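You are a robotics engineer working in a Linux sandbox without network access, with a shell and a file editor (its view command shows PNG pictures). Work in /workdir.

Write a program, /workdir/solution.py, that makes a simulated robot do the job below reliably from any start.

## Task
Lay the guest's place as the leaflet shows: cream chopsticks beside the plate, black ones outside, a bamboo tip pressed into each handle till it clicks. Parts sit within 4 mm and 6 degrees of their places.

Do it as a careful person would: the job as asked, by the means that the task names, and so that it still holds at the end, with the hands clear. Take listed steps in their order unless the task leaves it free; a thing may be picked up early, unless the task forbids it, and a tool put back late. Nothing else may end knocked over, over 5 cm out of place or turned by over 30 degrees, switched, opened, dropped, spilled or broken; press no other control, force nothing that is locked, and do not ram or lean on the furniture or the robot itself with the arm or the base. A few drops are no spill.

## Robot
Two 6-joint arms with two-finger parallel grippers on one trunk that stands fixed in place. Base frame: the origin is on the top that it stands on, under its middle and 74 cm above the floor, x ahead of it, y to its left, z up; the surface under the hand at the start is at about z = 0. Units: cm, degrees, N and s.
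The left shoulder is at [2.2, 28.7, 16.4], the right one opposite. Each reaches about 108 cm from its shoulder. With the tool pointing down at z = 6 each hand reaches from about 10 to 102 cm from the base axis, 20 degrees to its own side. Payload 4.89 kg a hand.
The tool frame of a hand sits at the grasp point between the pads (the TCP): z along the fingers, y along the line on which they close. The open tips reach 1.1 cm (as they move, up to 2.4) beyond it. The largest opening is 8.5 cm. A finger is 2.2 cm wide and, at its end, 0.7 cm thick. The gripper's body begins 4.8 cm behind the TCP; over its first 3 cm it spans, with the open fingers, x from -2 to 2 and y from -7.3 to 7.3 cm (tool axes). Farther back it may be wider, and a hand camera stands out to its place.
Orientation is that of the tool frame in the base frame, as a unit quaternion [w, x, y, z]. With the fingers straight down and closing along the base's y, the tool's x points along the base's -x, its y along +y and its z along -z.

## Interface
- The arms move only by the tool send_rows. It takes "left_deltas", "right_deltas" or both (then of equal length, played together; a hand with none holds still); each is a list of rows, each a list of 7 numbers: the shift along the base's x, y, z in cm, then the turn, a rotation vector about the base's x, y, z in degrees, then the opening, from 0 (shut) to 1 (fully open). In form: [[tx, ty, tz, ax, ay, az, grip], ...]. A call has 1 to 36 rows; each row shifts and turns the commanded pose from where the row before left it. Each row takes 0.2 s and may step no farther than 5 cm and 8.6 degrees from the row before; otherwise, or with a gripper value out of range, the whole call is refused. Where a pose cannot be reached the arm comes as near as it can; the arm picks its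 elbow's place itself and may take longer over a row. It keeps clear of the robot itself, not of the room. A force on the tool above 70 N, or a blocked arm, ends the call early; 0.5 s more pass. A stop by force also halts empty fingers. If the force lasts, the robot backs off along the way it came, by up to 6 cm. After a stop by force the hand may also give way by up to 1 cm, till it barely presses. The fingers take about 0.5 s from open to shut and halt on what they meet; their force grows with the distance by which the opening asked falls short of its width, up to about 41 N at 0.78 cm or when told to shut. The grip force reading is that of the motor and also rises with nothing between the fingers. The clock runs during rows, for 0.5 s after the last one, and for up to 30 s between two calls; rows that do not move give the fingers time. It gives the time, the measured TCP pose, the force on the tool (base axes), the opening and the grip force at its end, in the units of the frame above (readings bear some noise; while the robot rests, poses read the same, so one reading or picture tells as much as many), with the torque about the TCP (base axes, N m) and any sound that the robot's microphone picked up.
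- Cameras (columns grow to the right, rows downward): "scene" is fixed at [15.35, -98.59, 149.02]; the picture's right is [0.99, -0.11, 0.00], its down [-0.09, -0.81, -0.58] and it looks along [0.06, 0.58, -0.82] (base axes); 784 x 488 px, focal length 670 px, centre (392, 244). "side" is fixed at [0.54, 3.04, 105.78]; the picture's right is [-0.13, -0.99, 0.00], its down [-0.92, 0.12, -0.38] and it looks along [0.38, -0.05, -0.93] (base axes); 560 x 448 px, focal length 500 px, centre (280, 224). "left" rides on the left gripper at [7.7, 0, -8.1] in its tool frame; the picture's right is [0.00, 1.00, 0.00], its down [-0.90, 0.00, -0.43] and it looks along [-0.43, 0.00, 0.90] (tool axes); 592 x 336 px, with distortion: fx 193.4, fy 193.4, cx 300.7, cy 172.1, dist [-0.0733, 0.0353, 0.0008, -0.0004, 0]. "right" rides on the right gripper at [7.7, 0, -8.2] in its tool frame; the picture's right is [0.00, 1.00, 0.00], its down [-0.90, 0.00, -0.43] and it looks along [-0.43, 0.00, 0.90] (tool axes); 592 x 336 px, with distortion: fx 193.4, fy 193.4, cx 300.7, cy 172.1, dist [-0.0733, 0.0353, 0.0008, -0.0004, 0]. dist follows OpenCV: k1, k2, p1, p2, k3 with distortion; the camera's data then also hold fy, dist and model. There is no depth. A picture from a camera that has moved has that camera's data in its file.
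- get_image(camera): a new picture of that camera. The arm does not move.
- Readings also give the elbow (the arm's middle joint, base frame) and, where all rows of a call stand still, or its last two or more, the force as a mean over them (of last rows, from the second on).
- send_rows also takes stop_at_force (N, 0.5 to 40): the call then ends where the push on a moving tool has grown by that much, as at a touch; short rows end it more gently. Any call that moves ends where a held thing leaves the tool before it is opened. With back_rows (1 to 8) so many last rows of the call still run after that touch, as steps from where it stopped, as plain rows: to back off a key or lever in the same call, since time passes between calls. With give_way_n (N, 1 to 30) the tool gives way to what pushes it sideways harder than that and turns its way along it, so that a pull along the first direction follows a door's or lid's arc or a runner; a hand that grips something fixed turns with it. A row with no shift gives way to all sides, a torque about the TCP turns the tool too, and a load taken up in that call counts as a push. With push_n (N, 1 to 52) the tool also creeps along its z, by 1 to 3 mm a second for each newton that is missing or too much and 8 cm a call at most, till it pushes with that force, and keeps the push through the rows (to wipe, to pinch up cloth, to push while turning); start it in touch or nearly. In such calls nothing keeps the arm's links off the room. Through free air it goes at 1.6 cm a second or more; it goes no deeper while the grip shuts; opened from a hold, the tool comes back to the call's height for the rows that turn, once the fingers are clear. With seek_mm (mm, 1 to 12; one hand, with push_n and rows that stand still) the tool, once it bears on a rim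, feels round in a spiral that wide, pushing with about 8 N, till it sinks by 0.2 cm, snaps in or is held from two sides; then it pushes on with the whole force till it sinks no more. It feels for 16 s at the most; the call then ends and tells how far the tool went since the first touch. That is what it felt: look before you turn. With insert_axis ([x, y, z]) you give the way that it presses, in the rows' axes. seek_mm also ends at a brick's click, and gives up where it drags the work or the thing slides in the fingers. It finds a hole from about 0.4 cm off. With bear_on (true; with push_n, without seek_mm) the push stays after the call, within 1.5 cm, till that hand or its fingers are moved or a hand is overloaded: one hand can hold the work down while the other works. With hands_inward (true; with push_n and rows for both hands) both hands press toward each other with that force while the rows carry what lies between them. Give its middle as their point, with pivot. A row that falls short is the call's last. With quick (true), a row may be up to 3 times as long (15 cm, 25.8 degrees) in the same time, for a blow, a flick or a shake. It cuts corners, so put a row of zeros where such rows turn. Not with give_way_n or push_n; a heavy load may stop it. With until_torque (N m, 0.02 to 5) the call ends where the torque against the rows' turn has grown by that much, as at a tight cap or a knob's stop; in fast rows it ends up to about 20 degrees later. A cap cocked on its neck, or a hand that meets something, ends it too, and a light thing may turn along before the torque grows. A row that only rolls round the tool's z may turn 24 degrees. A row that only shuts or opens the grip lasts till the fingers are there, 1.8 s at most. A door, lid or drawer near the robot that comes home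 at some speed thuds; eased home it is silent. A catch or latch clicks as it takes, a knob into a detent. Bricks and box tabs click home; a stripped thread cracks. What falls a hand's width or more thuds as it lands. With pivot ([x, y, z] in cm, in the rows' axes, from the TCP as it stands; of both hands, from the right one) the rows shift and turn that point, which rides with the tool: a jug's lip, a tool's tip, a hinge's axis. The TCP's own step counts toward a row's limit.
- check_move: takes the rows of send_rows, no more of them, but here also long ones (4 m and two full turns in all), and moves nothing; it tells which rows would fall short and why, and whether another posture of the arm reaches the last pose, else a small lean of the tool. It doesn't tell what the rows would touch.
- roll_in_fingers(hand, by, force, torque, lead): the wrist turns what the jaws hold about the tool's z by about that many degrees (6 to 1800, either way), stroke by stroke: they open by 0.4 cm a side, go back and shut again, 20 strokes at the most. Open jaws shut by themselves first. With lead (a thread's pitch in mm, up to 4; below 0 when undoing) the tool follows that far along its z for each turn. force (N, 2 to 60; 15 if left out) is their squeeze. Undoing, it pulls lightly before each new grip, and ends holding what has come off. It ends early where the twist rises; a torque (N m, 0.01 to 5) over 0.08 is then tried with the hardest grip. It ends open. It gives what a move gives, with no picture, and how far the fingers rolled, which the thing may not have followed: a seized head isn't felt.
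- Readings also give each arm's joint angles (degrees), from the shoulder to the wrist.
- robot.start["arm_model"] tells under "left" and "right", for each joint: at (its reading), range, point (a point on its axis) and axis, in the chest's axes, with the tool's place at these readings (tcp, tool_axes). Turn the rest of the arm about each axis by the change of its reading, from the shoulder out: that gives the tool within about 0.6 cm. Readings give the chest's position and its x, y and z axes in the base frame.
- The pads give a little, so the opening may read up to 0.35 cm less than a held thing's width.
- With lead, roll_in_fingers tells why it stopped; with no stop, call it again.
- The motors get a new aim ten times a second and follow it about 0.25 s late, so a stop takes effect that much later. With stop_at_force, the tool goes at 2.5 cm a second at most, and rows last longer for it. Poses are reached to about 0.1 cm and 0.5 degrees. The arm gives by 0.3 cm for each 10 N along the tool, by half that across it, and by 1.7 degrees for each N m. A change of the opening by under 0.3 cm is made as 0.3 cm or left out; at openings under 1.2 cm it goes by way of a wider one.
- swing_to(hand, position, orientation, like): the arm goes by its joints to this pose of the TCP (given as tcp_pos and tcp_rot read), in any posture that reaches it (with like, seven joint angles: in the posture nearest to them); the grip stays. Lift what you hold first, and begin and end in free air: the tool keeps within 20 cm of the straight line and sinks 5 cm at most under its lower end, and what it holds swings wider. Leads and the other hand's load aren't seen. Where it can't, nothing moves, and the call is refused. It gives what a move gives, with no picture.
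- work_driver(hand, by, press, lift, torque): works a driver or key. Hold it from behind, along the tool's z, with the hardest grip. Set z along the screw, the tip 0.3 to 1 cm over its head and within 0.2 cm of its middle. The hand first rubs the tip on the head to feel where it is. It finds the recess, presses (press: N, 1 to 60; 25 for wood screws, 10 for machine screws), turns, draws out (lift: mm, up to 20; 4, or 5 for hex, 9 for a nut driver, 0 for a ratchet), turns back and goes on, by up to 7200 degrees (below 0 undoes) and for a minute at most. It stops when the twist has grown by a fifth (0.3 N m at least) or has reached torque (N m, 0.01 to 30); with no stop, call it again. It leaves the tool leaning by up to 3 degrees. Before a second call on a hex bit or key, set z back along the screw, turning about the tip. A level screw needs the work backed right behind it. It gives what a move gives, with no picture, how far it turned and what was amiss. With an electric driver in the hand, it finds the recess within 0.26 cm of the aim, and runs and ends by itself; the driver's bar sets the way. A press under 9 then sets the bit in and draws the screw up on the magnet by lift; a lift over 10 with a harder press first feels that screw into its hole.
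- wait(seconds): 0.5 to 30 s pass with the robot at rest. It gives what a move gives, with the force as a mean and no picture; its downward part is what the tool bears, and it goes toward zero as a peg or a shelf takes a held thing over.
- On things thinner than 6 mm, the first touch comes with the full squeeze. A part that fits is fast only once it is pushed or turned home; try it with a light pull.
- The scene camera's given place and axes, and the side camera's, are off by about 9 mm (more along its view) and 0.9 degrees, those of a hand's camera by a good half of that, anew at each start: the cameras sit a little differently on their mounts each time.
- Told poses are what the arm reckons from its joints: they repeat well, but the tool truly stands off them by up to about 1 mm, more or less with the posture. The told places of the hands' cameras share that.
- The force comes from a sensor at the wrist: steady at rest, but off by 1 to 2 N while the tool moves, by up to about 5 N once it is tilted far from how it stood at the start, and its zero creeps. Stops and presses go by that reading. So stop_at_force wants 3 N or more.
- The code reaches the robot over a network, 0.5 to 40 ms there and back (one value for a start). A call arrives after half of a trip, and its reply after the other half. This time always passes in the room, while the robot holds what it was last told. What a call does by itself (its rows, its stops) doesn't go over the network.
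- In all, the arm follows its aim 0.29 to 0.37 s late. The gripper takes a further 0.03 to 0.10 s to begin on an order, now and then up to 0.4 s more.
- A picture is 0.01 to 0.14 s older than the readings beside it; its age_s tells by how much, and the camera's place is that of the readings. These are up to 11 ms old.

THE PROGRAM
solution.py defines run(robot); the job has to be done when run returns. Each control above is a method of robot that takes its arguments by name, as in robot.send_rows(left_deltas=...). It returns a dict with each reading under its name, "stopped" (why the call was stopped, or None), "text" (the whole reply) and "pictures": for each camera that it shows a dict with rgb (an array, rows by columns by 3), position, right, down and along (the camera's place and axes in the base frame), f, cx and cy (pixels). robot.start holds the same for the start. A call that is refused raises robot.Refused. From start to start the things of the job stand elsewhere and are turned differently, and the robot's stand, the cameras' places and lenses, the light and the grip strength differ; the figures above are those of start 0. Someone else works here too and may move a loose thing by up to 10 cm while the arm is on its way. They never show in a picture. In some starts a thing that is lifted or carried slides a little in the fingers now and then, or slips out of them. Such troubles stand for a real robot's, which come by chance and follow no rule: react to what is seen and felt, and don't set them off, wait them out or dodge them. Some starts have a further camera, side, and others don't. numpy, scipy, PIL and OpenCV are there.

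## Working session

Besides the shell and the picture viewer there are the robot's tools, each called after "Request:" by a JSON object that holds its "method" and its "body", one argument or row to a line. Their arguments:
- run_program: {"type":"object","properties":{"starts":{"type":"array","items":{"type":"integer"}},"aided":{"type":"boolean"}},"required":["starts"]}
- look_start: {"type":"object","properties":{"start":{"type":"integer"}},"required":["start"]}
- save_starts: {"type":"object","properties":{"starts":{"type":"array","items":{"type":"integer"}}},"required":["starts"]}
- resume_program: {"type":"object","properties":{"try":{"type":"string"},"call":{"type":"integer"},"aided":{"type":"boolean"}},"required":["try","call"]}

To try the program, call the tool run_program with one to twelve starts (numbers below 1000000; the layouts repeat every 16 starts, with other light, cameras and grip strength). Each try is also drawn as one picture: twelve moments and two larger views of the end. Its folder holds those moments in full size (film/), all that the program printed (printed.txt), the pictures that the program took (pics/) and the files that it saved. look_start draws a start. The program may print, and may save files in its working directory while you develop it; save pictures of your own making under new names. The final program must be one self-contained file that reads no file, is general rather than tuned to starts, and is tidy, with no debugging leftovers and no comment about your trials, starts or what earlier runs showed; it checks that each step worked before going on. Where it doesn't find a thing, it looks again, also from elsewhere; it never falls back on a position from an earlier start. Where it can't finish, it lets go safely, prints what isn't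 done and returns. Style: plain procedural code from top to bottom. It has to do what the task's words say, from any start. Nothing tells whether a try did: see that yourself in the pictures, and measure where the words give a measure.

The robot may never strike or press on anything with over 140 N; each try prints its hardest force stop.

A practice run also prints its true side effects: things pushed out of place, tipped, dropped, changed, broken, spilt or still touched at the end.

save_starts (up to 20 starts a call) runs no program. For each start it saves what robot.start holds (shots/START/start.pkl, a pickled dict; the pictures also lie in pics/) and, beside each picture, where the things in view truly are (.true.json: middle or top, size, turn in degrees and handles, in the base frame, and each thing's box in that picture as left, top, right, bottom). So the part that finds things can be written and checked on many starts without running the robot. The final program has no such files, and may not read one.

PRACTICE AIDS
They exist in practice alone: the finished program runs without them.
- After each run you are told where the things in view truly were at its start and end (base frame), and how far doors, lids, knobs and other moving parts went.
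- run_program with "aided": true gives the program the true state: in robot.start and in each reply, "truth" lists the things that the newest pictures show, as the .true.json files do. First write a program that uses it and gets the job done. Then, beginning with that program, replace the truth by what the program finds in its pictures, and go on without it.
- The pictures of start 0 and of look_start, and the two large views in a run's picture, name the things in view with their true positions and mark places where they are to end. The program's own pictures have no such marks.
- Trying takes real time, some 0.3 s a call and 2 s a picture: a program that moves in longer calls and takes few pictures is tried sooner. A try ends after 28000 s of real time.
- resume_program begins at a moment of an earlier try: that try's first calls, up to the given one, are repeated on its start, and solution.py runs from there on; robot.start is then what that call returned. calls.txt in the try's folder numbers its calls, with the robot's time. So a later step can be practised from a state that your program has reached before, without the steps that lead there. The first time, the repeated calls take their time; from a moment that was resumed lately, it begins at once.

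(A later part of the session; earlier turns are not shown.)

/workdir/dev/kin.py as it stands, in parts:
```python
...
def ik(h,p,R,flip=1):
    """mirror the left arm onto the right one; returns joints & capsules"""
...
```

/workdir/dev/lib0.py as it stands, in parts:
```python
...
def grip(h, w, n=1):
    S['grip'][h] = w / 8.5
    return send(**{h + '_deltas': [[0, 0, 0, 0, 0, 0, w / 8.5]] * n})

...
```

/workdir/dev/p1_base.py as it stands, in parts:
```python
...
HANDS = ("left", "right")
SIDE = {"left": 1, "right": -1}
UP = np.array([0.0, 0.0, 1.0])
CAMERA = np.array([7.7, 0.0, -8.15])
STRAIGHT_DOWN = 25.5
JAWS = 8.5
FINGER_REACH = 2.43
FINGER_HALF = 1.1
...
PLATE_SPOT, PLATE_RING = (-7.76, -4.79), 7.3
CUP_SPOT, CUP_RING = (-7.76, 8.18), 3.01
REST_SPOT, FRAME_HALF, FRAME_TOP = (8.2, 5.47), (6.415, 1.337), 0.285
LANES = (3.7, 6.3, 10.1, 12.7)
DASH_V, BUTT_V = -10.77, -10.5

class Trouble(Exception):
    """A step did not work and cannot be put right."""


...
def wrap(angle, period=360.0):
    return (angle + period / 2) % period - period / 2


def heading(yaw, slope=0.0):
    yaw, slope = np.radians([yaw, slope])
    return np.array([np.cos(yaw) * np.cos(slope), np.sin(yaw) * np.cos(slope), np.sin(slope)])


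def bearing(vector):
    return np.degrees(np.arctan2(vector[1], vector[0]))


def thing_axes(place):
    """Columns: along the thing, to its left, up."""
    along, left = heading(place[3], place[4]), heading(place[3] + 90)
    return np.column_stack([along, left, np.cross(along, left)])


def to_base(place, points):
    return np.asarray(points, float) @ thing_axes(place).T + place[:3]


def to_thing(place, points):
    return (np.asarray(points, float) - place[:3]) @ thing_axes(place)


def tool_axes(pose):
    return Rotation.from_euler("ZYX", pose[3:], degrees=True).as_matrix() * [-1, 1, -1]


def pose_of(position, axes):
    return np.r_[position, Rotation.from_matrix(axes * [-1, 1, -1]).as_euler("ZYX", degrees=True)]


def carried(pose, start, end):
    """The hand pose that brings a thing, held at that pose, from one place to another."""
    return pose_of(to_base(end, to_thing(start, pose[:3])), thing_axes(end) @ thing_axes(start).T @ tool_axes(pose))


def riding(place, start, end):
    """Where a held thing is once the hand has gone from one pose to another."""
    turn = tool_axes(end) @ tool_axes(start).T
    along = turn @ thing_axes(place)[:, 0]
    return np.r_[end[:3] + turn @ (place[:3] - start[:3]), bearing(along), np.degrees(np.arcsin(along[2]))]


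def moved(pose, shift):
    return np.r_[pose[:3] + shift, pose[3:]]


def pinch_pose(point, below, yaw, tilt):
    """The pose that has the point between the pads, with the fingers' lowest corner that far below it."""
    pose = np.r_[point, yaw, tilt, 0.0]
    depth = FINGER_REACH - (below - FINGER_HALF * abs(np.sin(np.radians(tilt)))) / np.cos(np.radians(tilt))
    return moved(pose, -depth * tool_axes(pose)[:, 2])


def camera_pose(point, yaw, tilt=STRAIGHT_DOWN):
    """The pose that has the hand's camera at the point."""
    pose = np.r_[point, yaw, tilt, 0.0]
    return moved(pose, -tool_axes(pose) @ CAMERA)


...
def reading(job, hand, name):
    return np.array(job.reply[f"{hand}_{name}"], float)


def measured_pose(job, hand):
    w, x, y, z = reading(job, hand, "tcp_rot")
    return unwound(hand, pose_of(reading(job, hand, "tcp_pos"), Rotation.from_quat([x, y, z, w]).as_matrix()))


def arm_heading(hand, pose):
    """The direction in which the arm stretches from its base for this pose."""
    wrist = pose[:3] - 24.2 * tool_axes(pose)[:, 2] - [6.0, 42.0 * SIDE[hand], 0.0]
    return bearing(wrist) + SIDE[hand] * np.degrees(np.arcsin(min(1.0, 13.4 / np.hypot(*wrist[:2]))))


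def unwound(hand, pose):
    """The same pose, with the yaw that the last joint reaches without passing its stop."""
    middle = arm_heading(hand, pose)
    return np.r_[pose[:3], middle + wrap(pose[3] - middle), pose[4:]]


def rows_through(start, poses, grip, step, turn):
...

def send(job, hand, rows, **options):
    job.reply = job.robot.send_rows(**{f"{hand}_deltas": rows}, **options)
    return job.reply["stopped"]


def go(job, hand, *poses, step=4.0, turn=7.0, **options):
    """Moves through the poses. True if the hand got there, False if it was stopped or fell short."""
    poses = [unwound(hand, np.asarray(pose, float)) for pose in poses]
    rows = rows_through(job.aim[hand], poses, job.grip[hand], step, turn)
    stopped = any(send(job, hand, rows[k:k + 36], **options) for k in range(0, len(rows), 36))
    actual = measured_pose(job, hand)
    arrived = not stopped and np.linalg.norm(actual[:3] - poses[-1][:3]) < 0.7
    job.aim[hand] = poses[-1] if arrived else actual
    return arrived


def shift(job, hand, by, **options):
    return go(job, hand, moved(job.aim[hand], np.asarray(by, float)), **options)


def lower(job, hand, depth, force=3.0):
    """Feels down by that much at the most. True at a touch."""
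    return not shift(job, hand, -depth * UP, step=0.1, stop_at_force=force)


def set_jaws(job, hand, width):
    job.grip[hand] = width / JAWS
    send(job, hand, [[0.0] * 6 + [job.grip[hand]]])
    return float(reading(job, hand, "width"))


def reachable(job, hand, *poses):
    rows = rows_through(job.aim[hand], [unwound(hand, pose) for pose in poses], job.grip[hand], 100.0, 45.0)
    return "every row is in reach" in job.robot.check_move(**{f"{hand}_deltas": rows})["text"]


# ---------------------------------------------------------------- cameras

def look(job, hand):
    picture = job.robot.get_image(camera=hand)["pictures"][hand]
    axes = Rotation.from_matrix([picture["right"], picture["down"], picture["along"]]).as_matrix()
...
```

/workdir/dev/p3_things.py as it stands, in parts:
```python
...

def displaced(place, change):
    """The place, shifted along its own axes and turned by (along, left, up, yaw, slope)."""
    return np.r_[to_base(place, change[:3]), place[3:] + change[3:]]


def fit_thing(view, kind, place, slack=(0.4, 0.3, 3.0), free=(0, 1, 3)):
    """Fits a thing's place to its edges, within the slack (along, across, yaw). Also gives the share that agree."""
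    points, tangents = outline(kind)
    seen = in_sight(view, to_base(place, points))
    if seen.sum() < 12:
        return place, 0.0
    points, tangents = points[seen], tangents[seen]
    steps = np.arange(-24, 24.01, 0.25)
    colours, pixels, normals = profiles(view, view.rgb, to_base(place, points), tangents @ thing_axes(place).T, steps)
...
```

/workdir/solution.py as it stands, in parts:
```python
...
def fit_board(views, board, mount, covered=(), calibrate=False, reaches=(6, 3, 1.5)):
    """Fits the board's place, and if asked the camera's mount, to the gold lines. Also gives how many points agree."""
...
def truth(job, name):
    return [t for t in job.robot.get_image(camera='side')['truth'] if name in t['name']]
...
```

View /workdir/view/a.png

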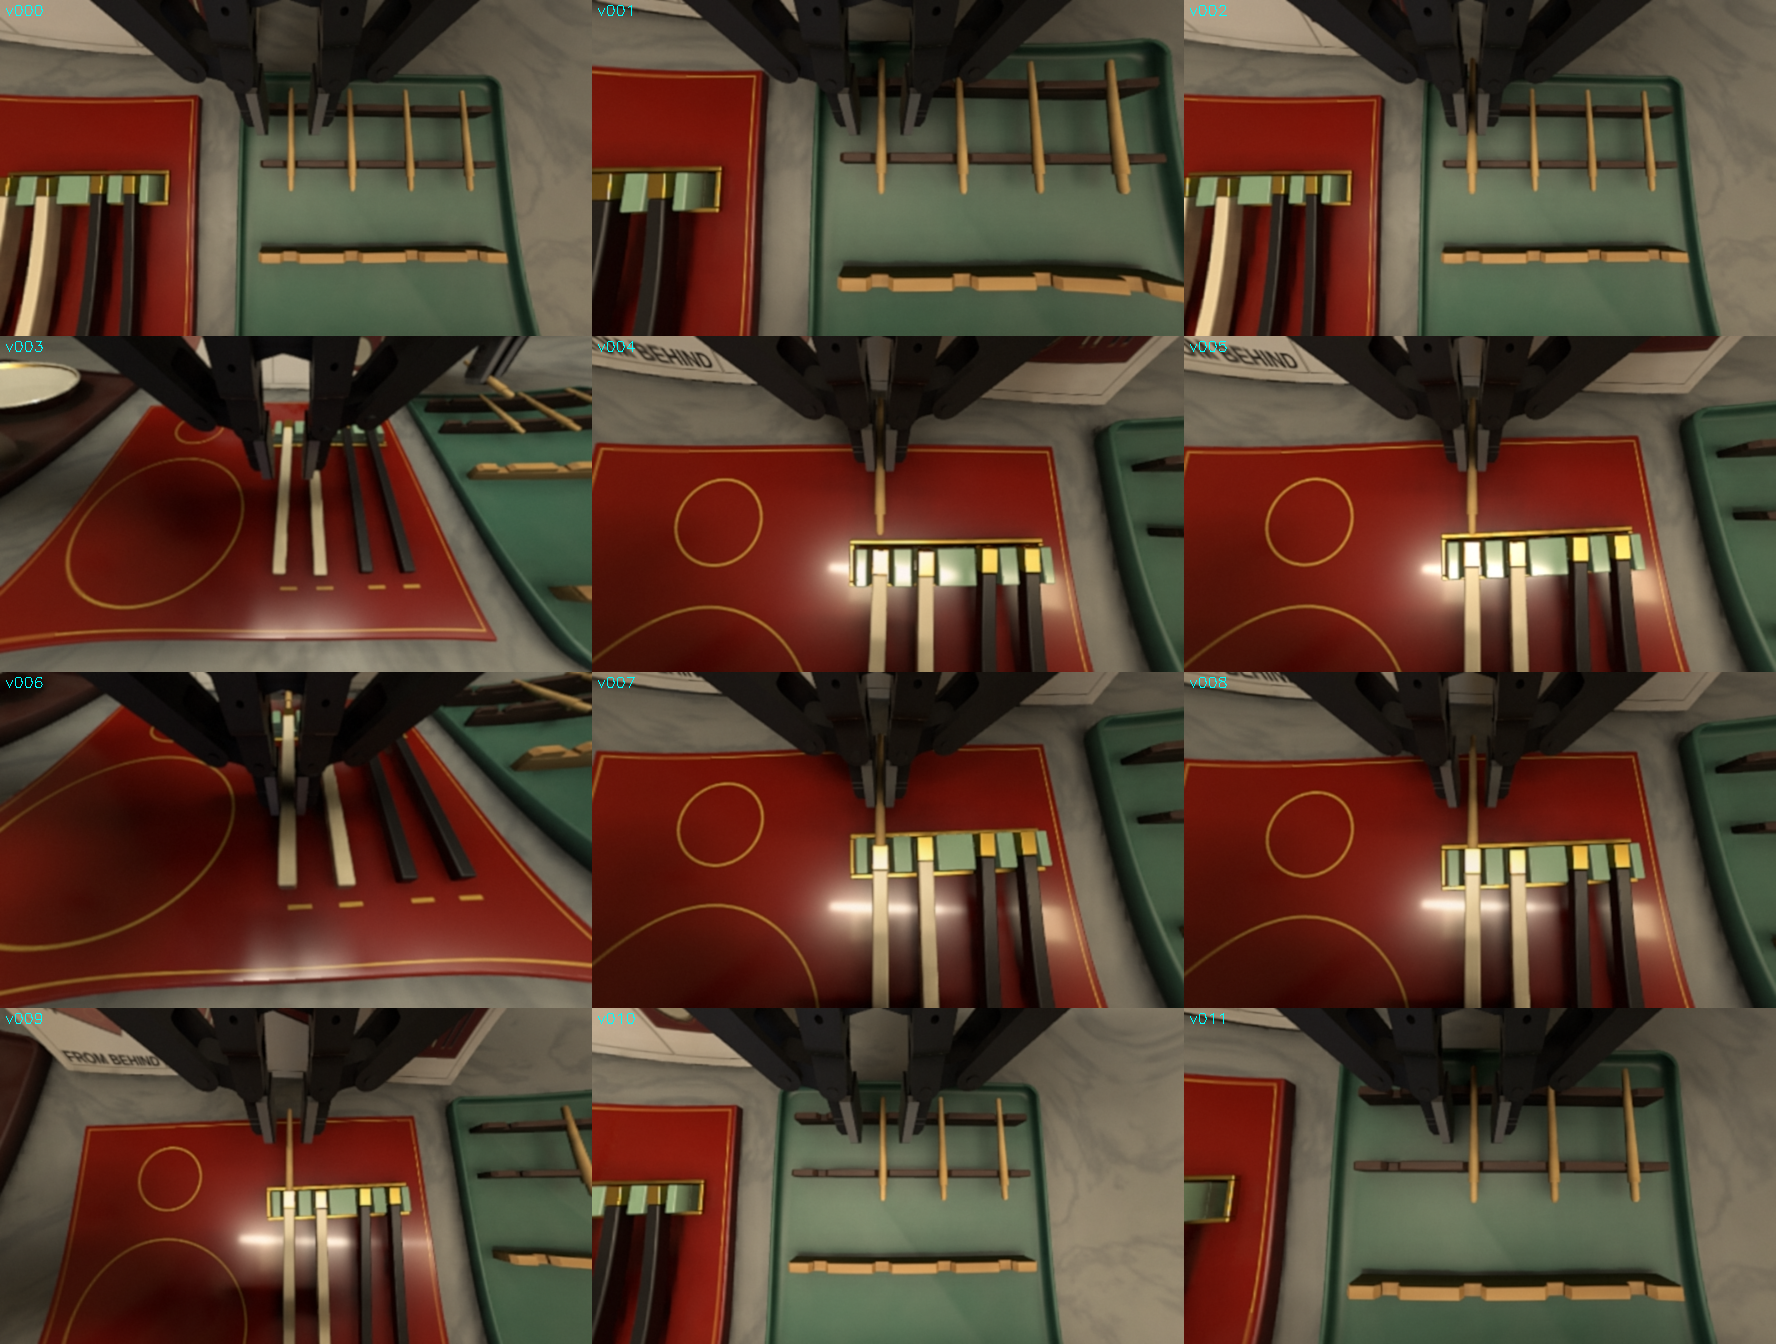

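```bash
cd /workdir/dev; python3 - <<'E'
s=open('p1_base.py').read()
s=s.replace('''class Trouble(Exception):
    """A step did not work and cannot be put right."""
''','''ORIGIN = np.zeros(5)
STICK_SLOPE = 4.1
SEATED = 11.38
HANDLES = ("cream", "black")

# Half length, half width, half height and the radius of the rounding.
SHAPES = {"rest": (6.2, 1.1, 0.9, 0.0), "cream": (8.25, 0.45, 0.45, 0.0), "black": (8.25, 0.45, 0.45, 0.0),
          "tip": (4.33, 0.3, 0.3, 0.0), "cup": (0.0, 0.0, 2.6, 2.8), "plate": (0.0, 0.0, 1.2, 7.0)}
# The height of a part's middle on its tray, the jaws' opening round it and their width when they hold it.
STORED = {"rest": 1.4, "cream": 2.2, "black": 2.2, "tip": 2.0, "cup": 3.1, "plate": 1.7}
OPENING = {"rest": 3.6, "cream": 2.2, "black": 2.2, "tip": 2.0, "cup": 8.5, "plate": 1.6}
GRIPPED = {"rest": 2.2, "cream": 0.9, "black": 0.9, "tip": 0.55, "cup": 5.5, "plate": 0.5}


class Setback(Exception):
    """Something is not as expected: the hands let go and the table is looked over again."""
''')
a=s.index('def pinch_pose'); b=s.index('def camera_pose')
s=s[:a]+'''def backed(pose, distance):
    return moved(pose, -distance * tool_axes(pose)[:, 2])


def displaced(place, along=0.0, left=0.0, up=0.0, yaw=0.0, slope=0.0):
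    return np.r_[to_base(place, [along, left, up]), place[3] + yaw, place[4] + slope]


'''+s[b:]
s=s.replace("def camera_pose(point, yaw, tilt=STRAIGHT_DOWN):","def camera_pose(point, yaw, tilt):").replace("STRAIGHT_DOWN = 25.5\n","")
a=s.index('def arm_heading'); b=s.index('def unwound')
s=s[:a]+'''def shoulder(hand):
    return np.array([6.0, 42.0 * SIDE[hand], 16.4])


def arm_heading(hand, pose):
    """The direction in which the arm stretches from its base for this pose."""
    wrist = backed(pose, 24.2)[:3] - shoulder(hand)
    return bearing(wrist) + SIDE[hand] * np.degrees(np.arcsin(min(1.0, 13.4 / np.hypot(*wrist[:2]))))


def wrist_joints(hand, pose):
    """The arm's last three joints, from the hand inwards."""
    sideways = heading(arm_heading(hand, pose) + 90)
    link = np.cross(tool_axes(pose)[:, 2], sideways)
    return np.cumsum([backed(pose, 24.2)[:3], -10.0 * link / np.linalg.norm(link), 12.7 * SIDE[hand] * sideways], 0)


'''+s[b:]
a=s.index('def send('); b=s.index('# ---------------------------------------------------------------- cameras')
s=s[:a]+'''def send(job, hand, rows, **options):
    """Plays the rows. True if they were cut short."""
    job.reply = job.robot.send_rows(**{f"{hand}_deltas": rows}, **options)
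    return bool(job.reply["stopped"])


def go(job, hand, *poses, step=4.0, turn=7.0, **options):
    """Moves through the poses in free air."""
    poses = [unwound(hand, pose) for pose in poses]
    rows = rows_through(job.aim[hand], poses, job.grip[hand], step, turn)
    stopped = any(send(job, hand, rows[k:k + 36], **options) for k in range(0, len(rows), 36))
    job.aim[hand] = measured_pose(job, hand)
    miss = job.aim[hand] - poses[-1]
    if stopped or np.linalg.norm(miss[:3]) > 0.7 or np.abs(miss[3:]).max() > 3:
        raise Setback(f"the {hand} hand was held up on its way")
    job.aim[hand] = poses[-1] + miss / 2


def feel(job, hand, shift, force, step=0.1):
    """Shifts the hand slowly, till the push on it has grown by the force. True at such a touch."""
    rows = rows_through(job.aim[hand], [moved(job.aim[hand], shift)], job.grip[hand], max(step, np.linalg.norm(shift) / 35), 1)
    touched = send(job, hand, rows, stop_at_force=force)
    job.aim[hand] = measured_pose(job, hand)
    return touched


def set_jaws(job, hand, width):
    job.grip[hand] = width / JAWS
    send(job, hand, [[0.0] * 6 + [job.grip[hand]]])


def reachable(job, **paths):
    """Whether the arms can follow these paths, one hand after the other, and keep clear of each other."""
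    rows = {hand: rows_through(job.aim[hand], [unwound(hand, pose) for pose in path], job.grip[hand], 100.0, 60.0)
            for hand, path in paths.items()}
    turns = {f"{hand}_deltas": [row if mover == hand else [0.0] * 6 + [job.grip[hand]] for mover in rows for row in rows[mover]]
             for hand in rows}
    try:
        return "every row is in reach" in job.robot.check_move(**turns)["text"]
    except job.robot.Refused:
        return False


'''+s[b:]
open('p1_base.py','w').write(s)
s=open('p3_things.py').read()
a=s.index('def displaced'); b=s.index('def fit_thing')
s=s[:a]+s[b:]
s=s.replace('displaced(place, change)','displaced(place, *change)')
open('p3_things.py','w').write(s)
E
cat > p5_plan.py <<'E'


# ---------------------------------------------------------------- keeping clear

def hand_balls(hand, pose, jaws):
    """Balls (x, y, z, radius) that cover the fingers, the gripper, its camera and the wrist."""
    half = jaws / 2
    finger = [(x, half + r, FINGER_REACH - back, r) for x in (-0.7, 0.0, 0.7) for back, r in ((0.4, 0.36), (1.2, 0.4), (2.3, 0.5))]
    finger += [(0, half + 1.2, -1.4, 1.1), (0, 0.7 * half + 2.3, -3.6, 1.5), (0, 0.2 * half + 4.5, -6.6, 1.9)]
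    balls = np.array([(x, side * y, z, r) for x, y, z, r in finger for side in (-1, 1)]
                     + [(0, 0, -8, 3.4), (0, 0, -13, 4.4), (0, 0, -19, 4.4), (8.2, 0, -9.5, 2.8), (5, 0, -12, 2.8)], float)
    balls[:, :3] = pose[:3] + balls[:, :3] @ tool_axes(pose).T
    return np.vstack([balls, np.c_[wrist_joints(hand, pose), [5.5] * 3]])


def thing_balls(kind, place):
    length, _, height, radius = SHAPES[kind]
    size = min(height, 1.2)
    ring = [heading(angle) * (radius - size) + (size - height) * UP for angle in range(0, 360, 20)]
    points = to_base(place, ring if radius else np.outer(np.linspace(-length, length, 15), [1, 0, 0]))
    return np.c_[points, np.full(len(points), size)]


def clearance(job, balls, ignored=()):
    """The least distance from the balls to the leaflet, the walls, the camera pole and the parts."""
    boxes = job.fixtures + [(part.place, SHAPES[part.kind]) for part in job.parts
                            if part.place is not None and not any(part is other for other in ignored)]
    gaps = []
    for place, shape in boxes:
        out = np.maximum(np.abs(to_thing(place, balls[:, :3])) - shape[:3], 0)
        gaps.append(np.hypot(np.maximum(np.hypot(out[:, 0], out[:, 1]) - shape[3], 0), out[:, 2]) - balls[:, 3])
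    return np.min(gaps, initial=np.inf)


def has_room(job, hand, pose, jaws, ignored):
    """Whether the hand fits there: the fingers by a hair, all the rest by a good margin."""
    balls = hand_balls(hand, pose, jaws)
    balls[:, 3] += np.where(balls[:, 3] > 1, 0.8, 0.1)
    span = np.linalg.norm(wrist_joints(hand, pose)[2] - shoulder(hand))
    return 15 < span < 80 and clearance(job, balls, ignored) > 0


def travel(job, hand, pose):
    """Goes up, across and down to the pose, no higher than it takes to keep the hand and its load clear."""
    start, end, load = job.aim[hand], unwound(hand, pose), job.load[hand]

    def clear(at):
        balls = hand_balls(hand, at, reading(job, hand, "width"))
        if load:
            balls = np.vstack([balls, thing_balls(load.part.kind, riding(load.part.place, load.pose, at))])
        return np.min(balls[:, 2] - balls[:, 3]) > 3.2 and clearance(job, balls, [load and load.part]) > 1.0

    for height in (6, 8, 10, 13, 17, 22, 30, 40):
        first, last = (np.r_[p[:2], max(p[2], height), p[3:]] for p in (start, end))
        for detour in ([], [np.r_[36.0, (first + last)[1:] / 2]]):
            path = [first, *detour, last]
            between = [a + (b - a) * k for a, b in zip(path, path[1:]) for k in np.linspace(0, 1, 20)]
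            if all(map(clear, between)) and reachable(job, **{hand: path + [end]}):
                return go(job, hand, *path, end, **({"step": 2.0, "turn": 5.0} if load else {}))
    raise Setback(f"the {hand} hand has no clear way")


def park(job, hand, high=False):
    pose = np.array([40.0, 10, 55, 0, 0, 0] if high and hand == "left" else
                    [34.0, 35, 35, 0, 0, 0] if hand == "left" else [30.0, -62, 30, 0, 0, 0])
    if np.linalg.norm(job.aim[hand][:3] - pose[:3]) > 1:
        travel(job, hand, pose)


def other(hand):
    return HANDS[hand == "left"]


# ---------------------------------------------------------------- grasps, as poses about a part's middle

def pinch(along, below, tilt, yaw=0.0, roll=0.0):
    """Grips a long part from above, with the fingers' lowest corner that far below its middle."""
    depth = FINGER_REACH - (below - FINGER_HALF * abs(np.sin(np.radians(tilt)))) / np.cos(np.radians(tilt))
    axes = Rotation.from_euler("x", roll, degrees=True).as_matrix() @ tool_axes([0, 0, 0, yaw, tilt, 0])
    return backed(pose_of([along, 0, 0], axes), depth)


def rim_pinch(direction, side):
    """Grips the plate's rim from that direction, with one finger under it and one inside."""
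    point = 6.9 * heading(direction) + 1.1 * UP - 1.4 * heading(direction, 38)
    return backed(np.r_[point, direction + 90 * side, 0, 52 * side], 2.4)


def grasps(kind):
    """The ways to grip a part, the best first."""
    if kind == "rest":
        return [pinch(along, 0.35, tilt, yaw) for along, tilt in ((0, 25), (3.2, 25), (-3.2, 25), (3.2, 33), (-3.2, 33), (0, 8))
                for yaw in (0, 180)]
    if kind in HANDLES:
        return [pinch(along, 0.7, tilt, yaw) for along in (0, 2.5, -2.5) for yaw in (0, 180) for tilt in (8, 22, -8)]
    if kind == "tip":
        return [pinch(0.35, 1.05, tilt, 0, roll) for tilt in (20, 10) for roll in (0, 18, -18)]
    if kind == "cup":
        return [np.array([0, 0, 1.2, yaw, tilt, 0]) for tilt in (0, 15) for yaw in (0, -45, 45, -90, 90, -135, 135, 180)]
    return [rim_pinch(direction, side) for direction in range(-180, 180, 20) for side in (1, -1)]


def usable(job, hand, grasp, part, place):
    """The hand's poses before and at this grip of the part, if there is room for both."""
    pose = carried(grasp, ORIGIN, place)
    poses = [backed(pose, 4.5), pose]
    return poses if all(has_room(job, hand, p, OPENING[part.kind], [part, part.mate]) for p in poses) else None


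def target(job, part, turn=0.0):
    u, v, height, yaw, slope = part.goal
    return np.r_[to_base(job.board, [u, v, height]), job.board[3] + yaw + turn, slope]


def plan_carry(job, part):
    """Picks the hand, the grasp and, for a part that looks the same turned, its turn on the board."""
    turns = {"rest": (0, 180), "cup": range(0, 360, 45), "plate": range(0, 360, 20)}.get(part.kind, (0,))
    for hand in HANDS if SHAPES[part.kind][3] else HANDS[::-1]:
        park(job, other(hand), high=part.place[1] > 25)
        options = []
        for rank, grasp in enumerate(grasps(part.kind)):
            take = usable(job, hand, grasp, part, part.place)
            for turn in turns if take else ():
                leave = usable(job, hand, grasp, part, target(job, part, turn))
                if leave:
                    swing = abs(unwound(hand, take[1])[3] - unwound(hand, leave[1])[3])
                    stray = sum(np.hypot(*(backed(p[1], 24)[:2] - job.board[:2])) for p in (take, leave))
                    options.append((swing / 60 + (stray / 8 if part.kind == "plate" else rank), grasp, turn, take, leave))
        for _, grasp, turn, take, leave in sorted(options, key=lambda option: option[0])[:40]:
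            if reachable(job, **{hand: [moved(take[0], 8 * UP), take[1], moved(take[1], 8 * UP), moved(leave[1], 8 * UP), leave[1]]}):
                return hand, grasp, turn
    raise Setback(f"no hand can take the {part.name}")


def plan_joining(job, tip):
    """Picks the hand that brings the tip, its grasp, and the other hand's hold on the handle."""
    handle = tip.mate
    holds = [pinch(-2.5, 0.65, -8), pinch(-2.5, 0.65, -20), pinch(-2.5, 0.65, 22, 180), pinch(-4.5, 0.6, -25)]
    for hand in HANDS if 35 < wrap(handle.place[3]) < 170 else HANDS[::-1]:
        park(job, other(hand))
        for grasp in grasps("tip"):
            take = usable(job, hand, grasp, tip, tip.place)
            leave = usable(job, hand, grasp, tip, displaced(handle.place, SEATED))
            if not (take and leave and reachable(job, **{hand: [moved(take[0], 8 * UP), take[1]]})):
                continue
            for hold in holds:
                keep = usable(job, other(hand), hold, handle, handle.place)
                if keep and reachable(job, **{hand: [moved(leave[1], 8 * UP), leave[1]], other(hand): [moved(keep[1], 8 * UP), keep[1]]}):
                    return hand, grasp, hold
    raise Setback(f"the hands cannot bring the {tip.name} to its handle")
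E
cat > p6_steps.py <<'E'


# ---------------------------------------------------------------- taking and laying

def sight(job, view, kind, place, held=False):
    """The place of a part that should be about there."""
    place, share = locate(job, view, kind, place, held)
    if share < 0.45:
        raise Setback(f"no {kind} where one was expected")
    return place


def sight_board(job, view):
    board, _, count = fit_board([view], job.board, job.mount[view.hand], job.covered)
    if count < 30 or np.hypot(*(board - job.board)[:2]) > 1.0:
        raise Setback("the board has moved")
    job.board = board


def error(job, part, place):
    """How far a part at this place is from where it belongs; a turn counts by how far it shifts the ends."""
    goal = target(job, part)
    turn = wrap(place[3] - goal[3], 180 if part.kind == "rest" else 360)
    return max(np.hypot(*(place - goal)[:2]), abs(np.radians(turn)) * SHAPES[part.kind][0] / 2)


def take(job, hand, part, grasp):
    """Looks at the part from close by, grips it and checks the grip."""
    travel(job, hand, backed(carried(grasp, ORIGIN, part.place), 4.5))
    set_jaws(job, hand, OPENING[part.kind])
    part.place = sight(job, look(job, hand), part.kind, part.place)
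    pose = carried(grasp, ORIGIN, part.place)
    go(job, hand, backed(pose, 4.0))
    go(job, hand, pose, step=0.3, stop_at_force=6)
    job.load[hand] = SimpleNamespace(part=part, pose=measured_pose(job, hand), home=pose)
    set_jaws(job, hand, 0.0)
    if abs(reading(job, hand, "width") - GRIPPED[part.kind]) > 0.3:
        raise Setback(f"the fingers did not get the {part.name}")


def sight_load(job, hand, view):
    """Sees how the part sits in the fingers now."""
    load, pose = job.load[hand], measured_pose(job, hand)
    load.part.place = sight(job, view, load.part.kind, riding(load.part.place, load.pose, pose), held=True)
    load.pose = pose


def release(job, hand):
    """Opens the fingers and draws them off the part."""
    load, job.load[hand] = job.load[hand], None
    load.part.place = riding(load.part.place, load.pose, measured_pose(job, hand))
    set_jaws(job, hand, OPENING[load.part.kind])
    go(job, hand, backed(job.aim[hand], 4.5), step=0.7)


def set_down(job, hand, part, turn):
    """Lines the held part up with its place on the board and lowers it till it stands."""
    load = job.load[hand]
    for _ in range(5):
        go(job, hand, moved(carried(load.pose, part.place, target(job, part, turn)), UP), step=1.0)
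        view = look(job, hand)
        sight_board(job, view)
        sight_load(job, hand, view)
        pose = carried(load.pose, part.place, target(job, part, turn))
        go(job, hand, moved(pose, 0.8 * UP), step=0.3)
        feel(job, hand, -1.4 * UP, 3.0)
        print("   down", part.name, np.round(job.aim[hand] - unwound(hand, pose), 2))
        if job.aim[hand][2] - pose[2] < (0.22 if part.kind == "rest" else 0.5):
            return release(job, hand)
    raise Setback(f"the {part.name} does not settle in its place")


def inspect(job, hand, part):
    """Looks down on a part that has been laid and measures it against the board."""
    set_jaws(job, hand, reading(job, hand, "width"))
    travel(job, hand, camera_pose(part.place[:3] + 21 * UP - 2 * heading(job.aim[hand][3]), job.aim[hand][3], 15))
    view = look(job, hand)
    sight_board(job, view)
    part.place = sight(job, view, part.kind, part.place)
    print("   laid", part.name, np.round(error(job, part, part.place), 2))
    return error(job, part, part.place)


def lay(job, part):
    for tolerance in (0.16, 0.2, 0.25, 0.3):
        hand, grasp, turn = plan_carry(job, part)
        take(job, hand, part, grasp)
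        go(job, hand, moved(job.aim[hand], 2 * UP), step=0.5)
        travel(job, hand, moved(carried(job.load[hand].pose, part.place, target(job, part, turn)), 3 * UP))
        set_down(job, hand, part, turn)
        job.covered.add(part.kind)
        if inspect(job, hand, part) < tolerance:
            return
    raise Setback(f"the {part.name} does not stay in its place")


def press_home(job, hand, tip):
    """Lines the peg up with the handle's mouth and presses till it clicks."""
    load, handle = job.load[hand], tip.mate
    for up in (0.0, 0.12, -0.12, 0.24, -0.24):
        go(job, hand, carried(load.pose, tip.place, displaced(handle.place, SEATED + 3.4)), step=0.5)
        view = look(job, hand)
        sight_load(job, hand, view)
        handle.place = sight(job, view, handle.kind, handle.place)
        go(job, hand, carried(load.pose, tip.place, displaced(handle.place, SEATED + 1.6, 0, up)), step=0.5)
        start, axis = job.aim[hand], thing_axes(handle.place)[:, 0]
        for force in (14, 14):
            feel(job, hand, -2.6 * axis, force)
            depth = (start - job.aim[hand])[:3] @ axis
            print("   push", np.round(depth, 2), reading(job, hand, "ft_force"))
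            if "snap" in job.reply["text"] or "click" in job.reply["text"]:
                feel(job, hand, 0.05 * (reading(job, hand, "ft_force") @ axis) * axis, 40, step=0.3)
                return
            if depth < 1.4:
                break
    raise Setback(f"the {tip.name} does not click home")


def join(job, tip):
    """One hand holds the handle in its place while the other presses the tip into it."""
    handle = tip.mate
    hand, grasp, hold = plan_joining(job, tip)
    take(job, hand, tip, grasp)
    go(job, hand, moved(job.aim[hand], 2 * UP), step=0.5)
    waiting = carried(job.load[hand].pose, tip.place, displaced(handle.place, SEATED + 3.4))
    travel(job, hand, moved(waiting, 2 * UP))
    take(job, other(hand), handle, hold)
    press_home(job, hand, tip)
    tip.clicked = True
    release(job, hand)
    release(job, other(hand))
    park(job, other(hand))
    if inspect(job, hand, handle) > 0.2:
        lay(job, handle)
    tip.place = displaced(handle.place, SEATED)


def let_go(job):
    """Puts down what the hands hold, where it came from, and lifts them."""
    for hand in HANDS:
        load = job.load[hand]
        if load and abs(reading(job, hand, "width") - GRIPPED[load.part.kind]) < 0.3:
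            if np.hypot(*(job.aim[hand] - load.home)[:2]) > 1.0:
                travel(job, hand, moved(load.home, 2.5 * UP))
            if job.aim[hand][2] > load.home[2] + 0.2:
                feel(job, hand, (load.home[2] - 0.3 - job.aim[hand][2]) * UP, 3.0)
        if load:
            release(job, hand)
        go(job, hand, moved(job.aim[hand], max(0.0, 18 - job.aim[hand][2]) * UP), step=2.0)


# ---------------------------------------------------------------- the job

def new_part(name, kind, goal, mate=None):
    return SimpleNamespace(name=name, kind=kind, goal=goal, mate=mate, place=None, clicked=False, done=False)


def list_parts():
    """The parts in the leaflet's order, each with its place on the board."""
    handles = [new_part(f"{kind} handle {k + 1}", kind, (u, BUTT_V + 8.3, 1.04, 90, STICK_SLOPE))
               for k, (kind, u) in enumerate(zip(("cream", "cream", "black", "black"), LANES))]
    tips = [new_part(f"tip {k + 1}", "tip", (u, BUTT_V + 8.3 + SEATED, 1.85, 90, STICK_SLOPE), handles[k])
            for k, u in enumerate(LANES)]
    for tip in tips:
        tip.mate.mate = tip
    return [new_part("chopstick rest", "rest", (*REST_SPOT, 0.9, 0, 0)), *handles, *tips,
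            new_part("cup", "cup", (*CUP_SPOT, 2.6, 0, 0)), new_part("plate", "plate", (*PLATE_SPOT, 1.2, 0, 0))]


def run(robot):
    job = SimpleNamespace(robot=robot, reply=robot.start, parts=list_parts(), fixtures=[], board=None, covered=set(),
                          aim={}, grip=dict.fromkeys(HANDS, 1.0), load=dict.fromkeys(HANDS), mount={hand: np.zeros(6) for hand in HANDS})
    for hand in HANDS:
        job.aim[hand] = measured_pose(job, hand)
        raised = np.r_[job.aim[hand][:2], max(job.aim[hand][2], 35.0), job.aim[hand][3:]]
        go(job, hand, raised, np.r_[38.0, raised[1:]])
    for _ in range(8):
        try:
            let_go(job)
            survey(job)
            if all(part.done for part in job.parts):
                break
            for part in job.parts:
                if not part.done:
                    (join if part.kind == "tip" else lay)(job, part)
                    part.done = True
        except Setback as setback:
            print(f"Setback: {setback}.")
    let_go(job)
    for hand in HANDS:
        park(job, hand)
    undone = [part.name for part in job.parts if not part.done]
    print("Not done: " + ", ".join(undone) + "." if undone else "The place is laid.")
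E
cat > aid.py <<'E'


# ======== aided stand-ins (development only)
VANTAGE = {"right": [(30, 0, 46, 0), (30, -10, 30, 80), (34, -28, 30, -90), (36, 12, 30, -60)],
           "left": [(30, 0, 46, 0), (30, 12, 30, -80), (34, 32, 32, -90), (36, -8, 30, 60)]}
def locate(job, view, kind, place, held):
    ts = [tplace(t) for t in view.truth if kind_of(t['name']) == kind]
    if not ts: return place, 0.0
    t = min(ts, key=lambda t: np.linalg.norm(t[:3] - place[:3]))
    if SHAPES[kind][3]: t[3:] = place[3:]
    if kind == 'rest': t[3] = place[3] + wrap(t[3] - place[3], 180)
    d = np.r_[to_thing(place, t[:3]), wrap(t[3] - place[3]), t[4] - place[4]]
    if np.linalg.norm(d[:3]) > 1.0:
        print('   MOVED', kind, place, t); return place, 0.0
    if abs(d[2]) < 0.25: t[2] = place[2]
    if abs(d[4]) < 1.6: t[4] = place[4]
    f, s = fit_thing(view, kind, t, (0.15, 0.15, 1.0), (0, 1) if SHAPES[kind][3] else (0, 1, 3))
    e = np.r_[to_thing(t, f[:3])[:2], f[3] - t[3]]
    print('   locate', kind, 'held' if held else '', 'truth-exp', d, 'fit-truth', e, round(s, 2))
    if abs(e[0]) > 0.2: f = displaced(f, -e[0])
    return f, 1.0
def survey(job):
    first = job.board is None; truth = {}
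    for hand in HANDS:
        park(job, other(hand)); set_jaws(job, hand, JAWS); views = []
        for x, y, z, yaw in VANTAGE[hand]:
            travel(job, hand, camera_pose([x, y, z], yaw, 8)); views.append(look(job, hand))
            for t in views[-1].truth: truth[t['name'], tuple(t['centre'])] = t
        b = [tplace(t) for t in truth.values() if kind_of(t['name']) == 'board'][-1]
        job.board, job.mount[hand], n = fit_board(views, b, job.mount[hand], job.covered, calibrate=first)
        print('   board', hand, job.board, job.board - b, job.mount[hand], n)
    leaf = [t for t in truth.values() if 'leaflet' in t['name']][0]['centre'][0] - 9.65
    job.fixtures = [(np.array([leaf + 6.2, b[1], 13.2, 0, 63]), np.array([15, 28, 0.1, 0])), (np.array([30, b[1] + 106, 0, 0, 0]), np.array([100, 50, 100, 0])),
                    (np.array([3, 0, 5, 0, 0]), np.array([9, 5, 6, 0])), (np.zeros(5), np.array([0, 0, 100, 5]))]
    for kind in SHAPES:
        found = sorted((tplace(t) for t in truth.values() if kind_of(t['name']) == kind), key=lambda p: -p[1])
        parts = [p for p in job.parts if p.kind == kind]
        for p in parts:
            p.place, p.done = None, False
            near = [k for k, f in enumerate(found) if np.linalg.norm((f - target(job, p))[:3]) < 1.2]
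            if near:
                p.place = found.pop(near[0]); e = error(job, p, p.place)
                p.done = e < 0.3 and (kind != 'tip' or p.clicked); print('   stock', p.name, round(e, 2))
        for p in parts:
            if p.place is None:
                if not found: raise Setback('missing ' + p.name)
                p.place = found.pop(0)
            if SHAPES[kind][3]: p.place[3] = 0
E
cat > dbg.py <<'E'


# ======== debugging wrappers (development only)
import pickle, sys, time, traceback
np.set_printoptions(precision=2, suppress=True, linewidth=200)
def kind_of(name):
    for k, n in (('cream', 'cream'), ('black', 'black'), ('tip', 'bamboo'), ('rest', 'k rest'), ('plate', 'plate'), ('cup', 'cup'), ('board', 'board')):
        if n in name: return k
def tplace(t):
    k = kind_of(t['name']); c = list(t['centre'])
    if k in ('cream', 'black', 'tip'): return np.array(c + [t['yaw'] + 90, 90 - t['tilt']], float)
    if k == 'board': c[2] = 1.0
    return np.array(c + [t['yaw'], 0], float)
class Spy:
    def __init__(s, robot): s.r = robot; s.last = {}; s.n = {}; s.known = None
    def __getattr__(s, name):
        f = getattr(s.r, name)
        if name not in ('get_image', 'send_rows', 'check_move', 'wait'): return f
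        def g(**k):
            s.n[name] = s.n.get(name, 0) + 1
            s.last[name] = r = f(**k); return r
        return g
_look, _send, _run, _reachable = look, send, run, reachable
_N = [0]
def _stack(n=4):
    f = sys._getframe(2); names = []
    while f and len(names) < n:
        if not f.f_code.co_name.startswith(('<', '_', 'wrapped')) and f.f_code.co_name != 'run': names.append(f.f_code.co_name)
        f = f.f_back
    return names
def look(job, hand, *a, **k):
    v = _look(job, hand, *a, **k)
    v.truth = job.robot.last['get_image'].get('truth')
    d = {a: b for a, b in vars(v).items() if a in ('hand', 'told_at', 'told_axes', 'focal', 'centre', 'dist', 'jaws', 'at', 'axes', 'truth')}
    d['rgb'] = v.rgb.astype(np.uint8); d['aim'] = job.aim[hand]; d['by'] = _stack(3)
    d['board'] = job.board; d['mount'] = dict(job.mount); d['t'] = job.reply.get('t'); d['covered'] = set(job.covered)
    d['parts'] = [(p.name, p.kind, p.place) for p in job.parts]; d['pose'] = measured_pose(job, hand)
    d['load'] = {h: l and (l.part.name, l.part.kind, riding(l.part.place, l.pose, measured_pose(job, h))) for h, l in job.load.items()}
    pickle.dump(d, open(f'v{_N[0]:03d}.pkl', 'wb')); print(f'  [v{_N[0]:03d} {hand} {" ".join(d["by"])} call {sum(job.robot.n.values())}]'); _N[0] += 1
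    return v
def send(job, hand, rows, **o):
    s = _send(job, hand, rows, **o)
    extra = [l for l in job.reply['text'].split('\n') if not l.startswith(('t:', 'left_', 'right_', 'chest', 'left joints', 'right joints', 'truth'))]
    if extra: print('  >>', job.reply['t'], hand, ' '.join(_stack()), ':', ' | '.join(extra).replace("the force on the tool changed by as much as was asked; the commanded pose now lies on the row's line, as far along as the tool got", 'touch')[:420], reading(job, hand, 'ft_force'), reading(job, hand, 'width'))
    return s
def reachable(job, **paths):
    r = _reachable(job, **paths)
    if not r: print('   unreach', _stack(1), {h: np.round(p[-1]) for h, p in paths.items()}, job.robot.last['check_move']['text'].replace('\n', ' ')[:130])
    return r
def _traced(name):
    f = globals()[name]
    def wrapped(job, part, *a):
        if name in ('lay', 'join'): print('==', name, part.name, part.place, 't', job.reply['t'])
        r = f(job, part, *a)
        if name.startswith('plan'): print('   plan', r)
        return r
    globals()[name] = wrapped
for _name in ('lay', 'join', 'plan_carry', 'plan_joining'): _traced(_name)
def run(robot):
    spy = Spy(robot); t = time.time()
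    try: _run(spy)
    except Exception: print(traceback.format_exc()[-1500:])
    print('calls', spy.n, 'real', round(time.time() - t), 'cpu', round(time.process_time()))
E
cat > mk.sh <<'E'
#!/bin/bash
cd /workdir/dev
case $1 in
 aid) cat p[0-9]_*.py aid.py dbg.py > ../solution.py;;
 dbg) cat p[0-9]_*.py dbg.py > ../solution.py;;
 final) cat p[0-9]_*.py > ../solution.py;;
esac
python3 -m pyflakes ../solution.py 2>/dev/null; python3 -c "import ast;ast.parse(open('/workdir/solution.py').read())"; wc -l ../solution.py
E
chmod +x mk.sh; ./mk.sh aid; python3 - <<'E'
import sys; sys.path.insert(0,'/workdir/dev')
from dv import *
import kin
for h,p in (('left',np.array([30,20,5,40,10,50.])),('right',np.array([30,-20,5,-40,20,-30.]))):
    print(wrist_joints(h,p)); c=kin.ik(h,p[:3],tool_axes(p))[1]; print(c['fa'][1], c['w2'])
for side in (1,-1):
    g=rim_pinch(-95,side); print(g, tool_axes(g)[:,2])
print(pinch(0.35,1.05,20), pinch(0,0.35,25))
E
```

```text
829 ../solution.py
[[43.99  7.54 20.32]
 [38.24 10.47 27.96]
 [44.02 21.78 27.96]]
[44.02 21.78 27.96] (array([37.66, 10.77, 28.72]), array([44.56,  7.24, 19.56]), 4)
[[ 43.27 -15.34  24.69]
 [ 35.55 -17.93  30.51]
 [ 39.6  -29.97  30.51]]
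[ 39.6  -29.97  30.51] (array([ 34.78, -18.19,  31.09]), array([ 44.04, -15.08,  24.11]), 4)
[-0.67 -7.66  1.72 -5.    0.   52.  ] [ 0.07  0.79 -0.62]
[  -0.67   -7.66    1.72 -185.      0.    -52.  ] [ 0.07  0.79 -0.62]
[ 0.94  0.    1.61  0.   20.    0.  ] [ 1.08  0.    2.32  0.   25.    0.  ]
```

```bash
cd /workdir/dev; python3 - <<'E'
s=open('p6_steps.py').read()
s=s.replace('''    set_jaws(job, hand, reading(job, hand, "width"))
''','')
s=s.replace('''    travel(job, hand, backed(carried(grasp, ORIGIN, part.place), 4.5))
    set_jaws(job, hand, OPENING[part.kind])
''','''    set_jaws(job, hand, OPENING[part.kind])
    travel(job, hand, backed(carried(grasp, ORIGIN, part.place), 4.5))
''')
open('p6_steps.py','w').write(s)
E
./mk.sh aid
```

```text
828 ../solution.py
```

Request:
{"method": "run_program", "body": {
  "starts": [0],
  "aided": true
}}

```text
start 0: the program ran to its end; ended at 370 s after 302 calls; force stops 0; side effects: cv tip2 is still touched; picture: runs/016_start0/film.png
truly, at the start (base frame, cm): lacquer place board middle [30.2, 3.4, 0.7], turned -86.0 degrees; chopstick rest middle [26.2, 43.2, 1.4], turned -93.0 degrees; bone plate middle [43.0, 39.0, 1.7], turned -93.0 degrees; handleless cup middle [30.4, 32.0, 3.1], turned -93.0 degrees; cream chopstick handle middle [25.9, -22.2, 2.2], turned -87.0 degrees; cream chopstick handle middle [26.2, -27.2, 2.2], turned -87.0 degrees; black chopstick handle middle [26.4, -32.2, 2.2], turned -87.0 degrees; black chopstick handle middle [26.7, -37.2, 2.2], turned -87.0 degrees; bamboo tip middle [41.0, -21.5, 2.0], turned -87.0 degrees; bamboo tip middle [41.3, -26.5, 2.0], turned -87.0 degrees; bamboo tip middle [41.5, -31.4, 2.0], turned -87.0 degrees; bamboo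 tip middle [41.8, -36.5, 2.0], turned -87.0 degrees; place setting leaflet middle [58.6, 3.5, 13.3], turned -90.0 degrees; china tray middle [37.0, 39.4, 0.7], turned -93.0 degrees; chopstick tray middle [32.2, -29.4, 1.1], turned -87.0 degrees
truly, at the end (base frame, cm): lacquer place board middle [30.2, 3.4, 0.7], turned -86.0 degrees; chopstick rest middle [36.2, -4.3, 1.9], turned -87.0 degrees; bone plate middle [43.0, 39.0, 1.7], turned -93.0 degrees; handleless cup middle [30.4, 32.0, 3.1], turned -93.0 degrees; cream chopstick handle middle [28.3, -0.4, 2.0], turned -86.0 degrees; cream chopstick handle middle [28.4, -3.3, 2.0], turned -83.0 degrees; black chopstick handle middle [28.7, -6.4, 2.0], turned -88.0 degrees; black chopstick handle middle [29.1, -9.3, 2.0], turned -86.0 degrees; bamboo tip middle [39.4, 0.5, 2.8], turned -86.0 degrees; bamboo tip middle [42.1, -2.3, 3.2], turned -153.0 degrees; bamboo tip middle [41.4, -30.9, 2.0], turned -88.0 degrees; bamboo tip middle [41.6, -36.0, 2.0], turned -89.0 degrees; place setting leaflet middle [58.6, 3.5, 13.3], turned -90.0 degrees; chopstick tray middle [32.2, -28.8, 1.1], turned -88.0 degrees; china tray middle [37.0, 39.4, 0.7], turned -93.0 degrees
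ld up on its way.
  >> 363.2 left go release let_go : left hand out of reach, approached as far as the arm can: row 6 (row 6: the arm would meet the other arm; short by 0.6 cm and 0.0 degrees) [-1.6  1.  -0.1] 2.21
Setback: the left hand was held up on its way.
  >> 364.1 left go let_go : left hand out of reach, approached as far as the arm can: row 1 (row 1: the arm would meet the other arm; short by 1.8 cm and 0.0 degrees) [-1.2  1.  -0.2] 2.21
Setback: the left hand was held up on its way.
  >> 365.0 left go let_go : left hand out of reach, approached as far as the arm can: row 1 (row 1: the arm would meet the other arm; short by 1.8 cm and 0.0 degrees) [-1.3  1.1 -0.4] 2.21
Setback: the left hand was held up on its way.
  >> 365.9 left go let_go : left hand out of reach, approached as far as the arm can: row 1 (row 1: the arm would meet the other arm; short by 1.8 cm and 0.0 degrees) [-1.3  1.  -0.4] 2.21
Setback: the left hand was held up on its way.
  >> 366.8 left go let_go : left hand out of reach, approached as far as the arm can: row 1 (row 1: the arm would meet the other arm; short by 1.8 cm and 0.0 degrees) [-1.1  1.  -0.6] 2.21
Setback: the left hand was held up on its way.
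  >> 367.7 left go let_go : left hand out of reach, approached as far as the arm can: row 1 (row 1: the arm would meet the other arm; short by 1.8 cm and 0.0 degrees) [-1.2  0.8 -0.4] 2.21
Setback: the left hand was held up on its way.
  >> 368.6 left go let_go : left hand out of reach, approached as far as the arm can: row 1 (row 1: the arm would meet the other arm; short by 1.8 cm and 0.0 degrees) [-1.2  1.2 -0.3] 2.21
Setback: the left hand was held up on its way.
  >> 369.5 left go let_go : left hand out of reach, approached as far as the arm can: row 1 (row 1: the arm would meet the other arm; short by 1.8 cm and 0.0 degrees) [-1.2  0.8 -0.3] 2.21
Traceback (most recent call last):
  File "solution.py", line 826, in run
    try: _run(spy)
         ~~~~^^^^^
  File "solution.py", line 713, in run
    let_go(job)
    ~~~~~~^^^^^
  File "solution.py", line 673, in let_go
    go(job, hand, moved(job.aim[hand], max(0.0, 18 - job.aim[hand][2]) * UP), step=2.0)
    ~~^^^^^^^^^^^^^^^^^^^^^^^^^^^^^^^^^^^^^^^^^^^^^^^^^^^^^^^^^^^^^^^^^^^^^^^^^^^^^^^^^
  File "solution.py", line 179, in go
    raise Setback(f"the {hand} hand was held up on its way")
<run_path>.Setback: the left hand was held up on its way

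calls {'send_rows': 193, 'check_move': 64, 'get_image': 45} real 507 cpu 4
```

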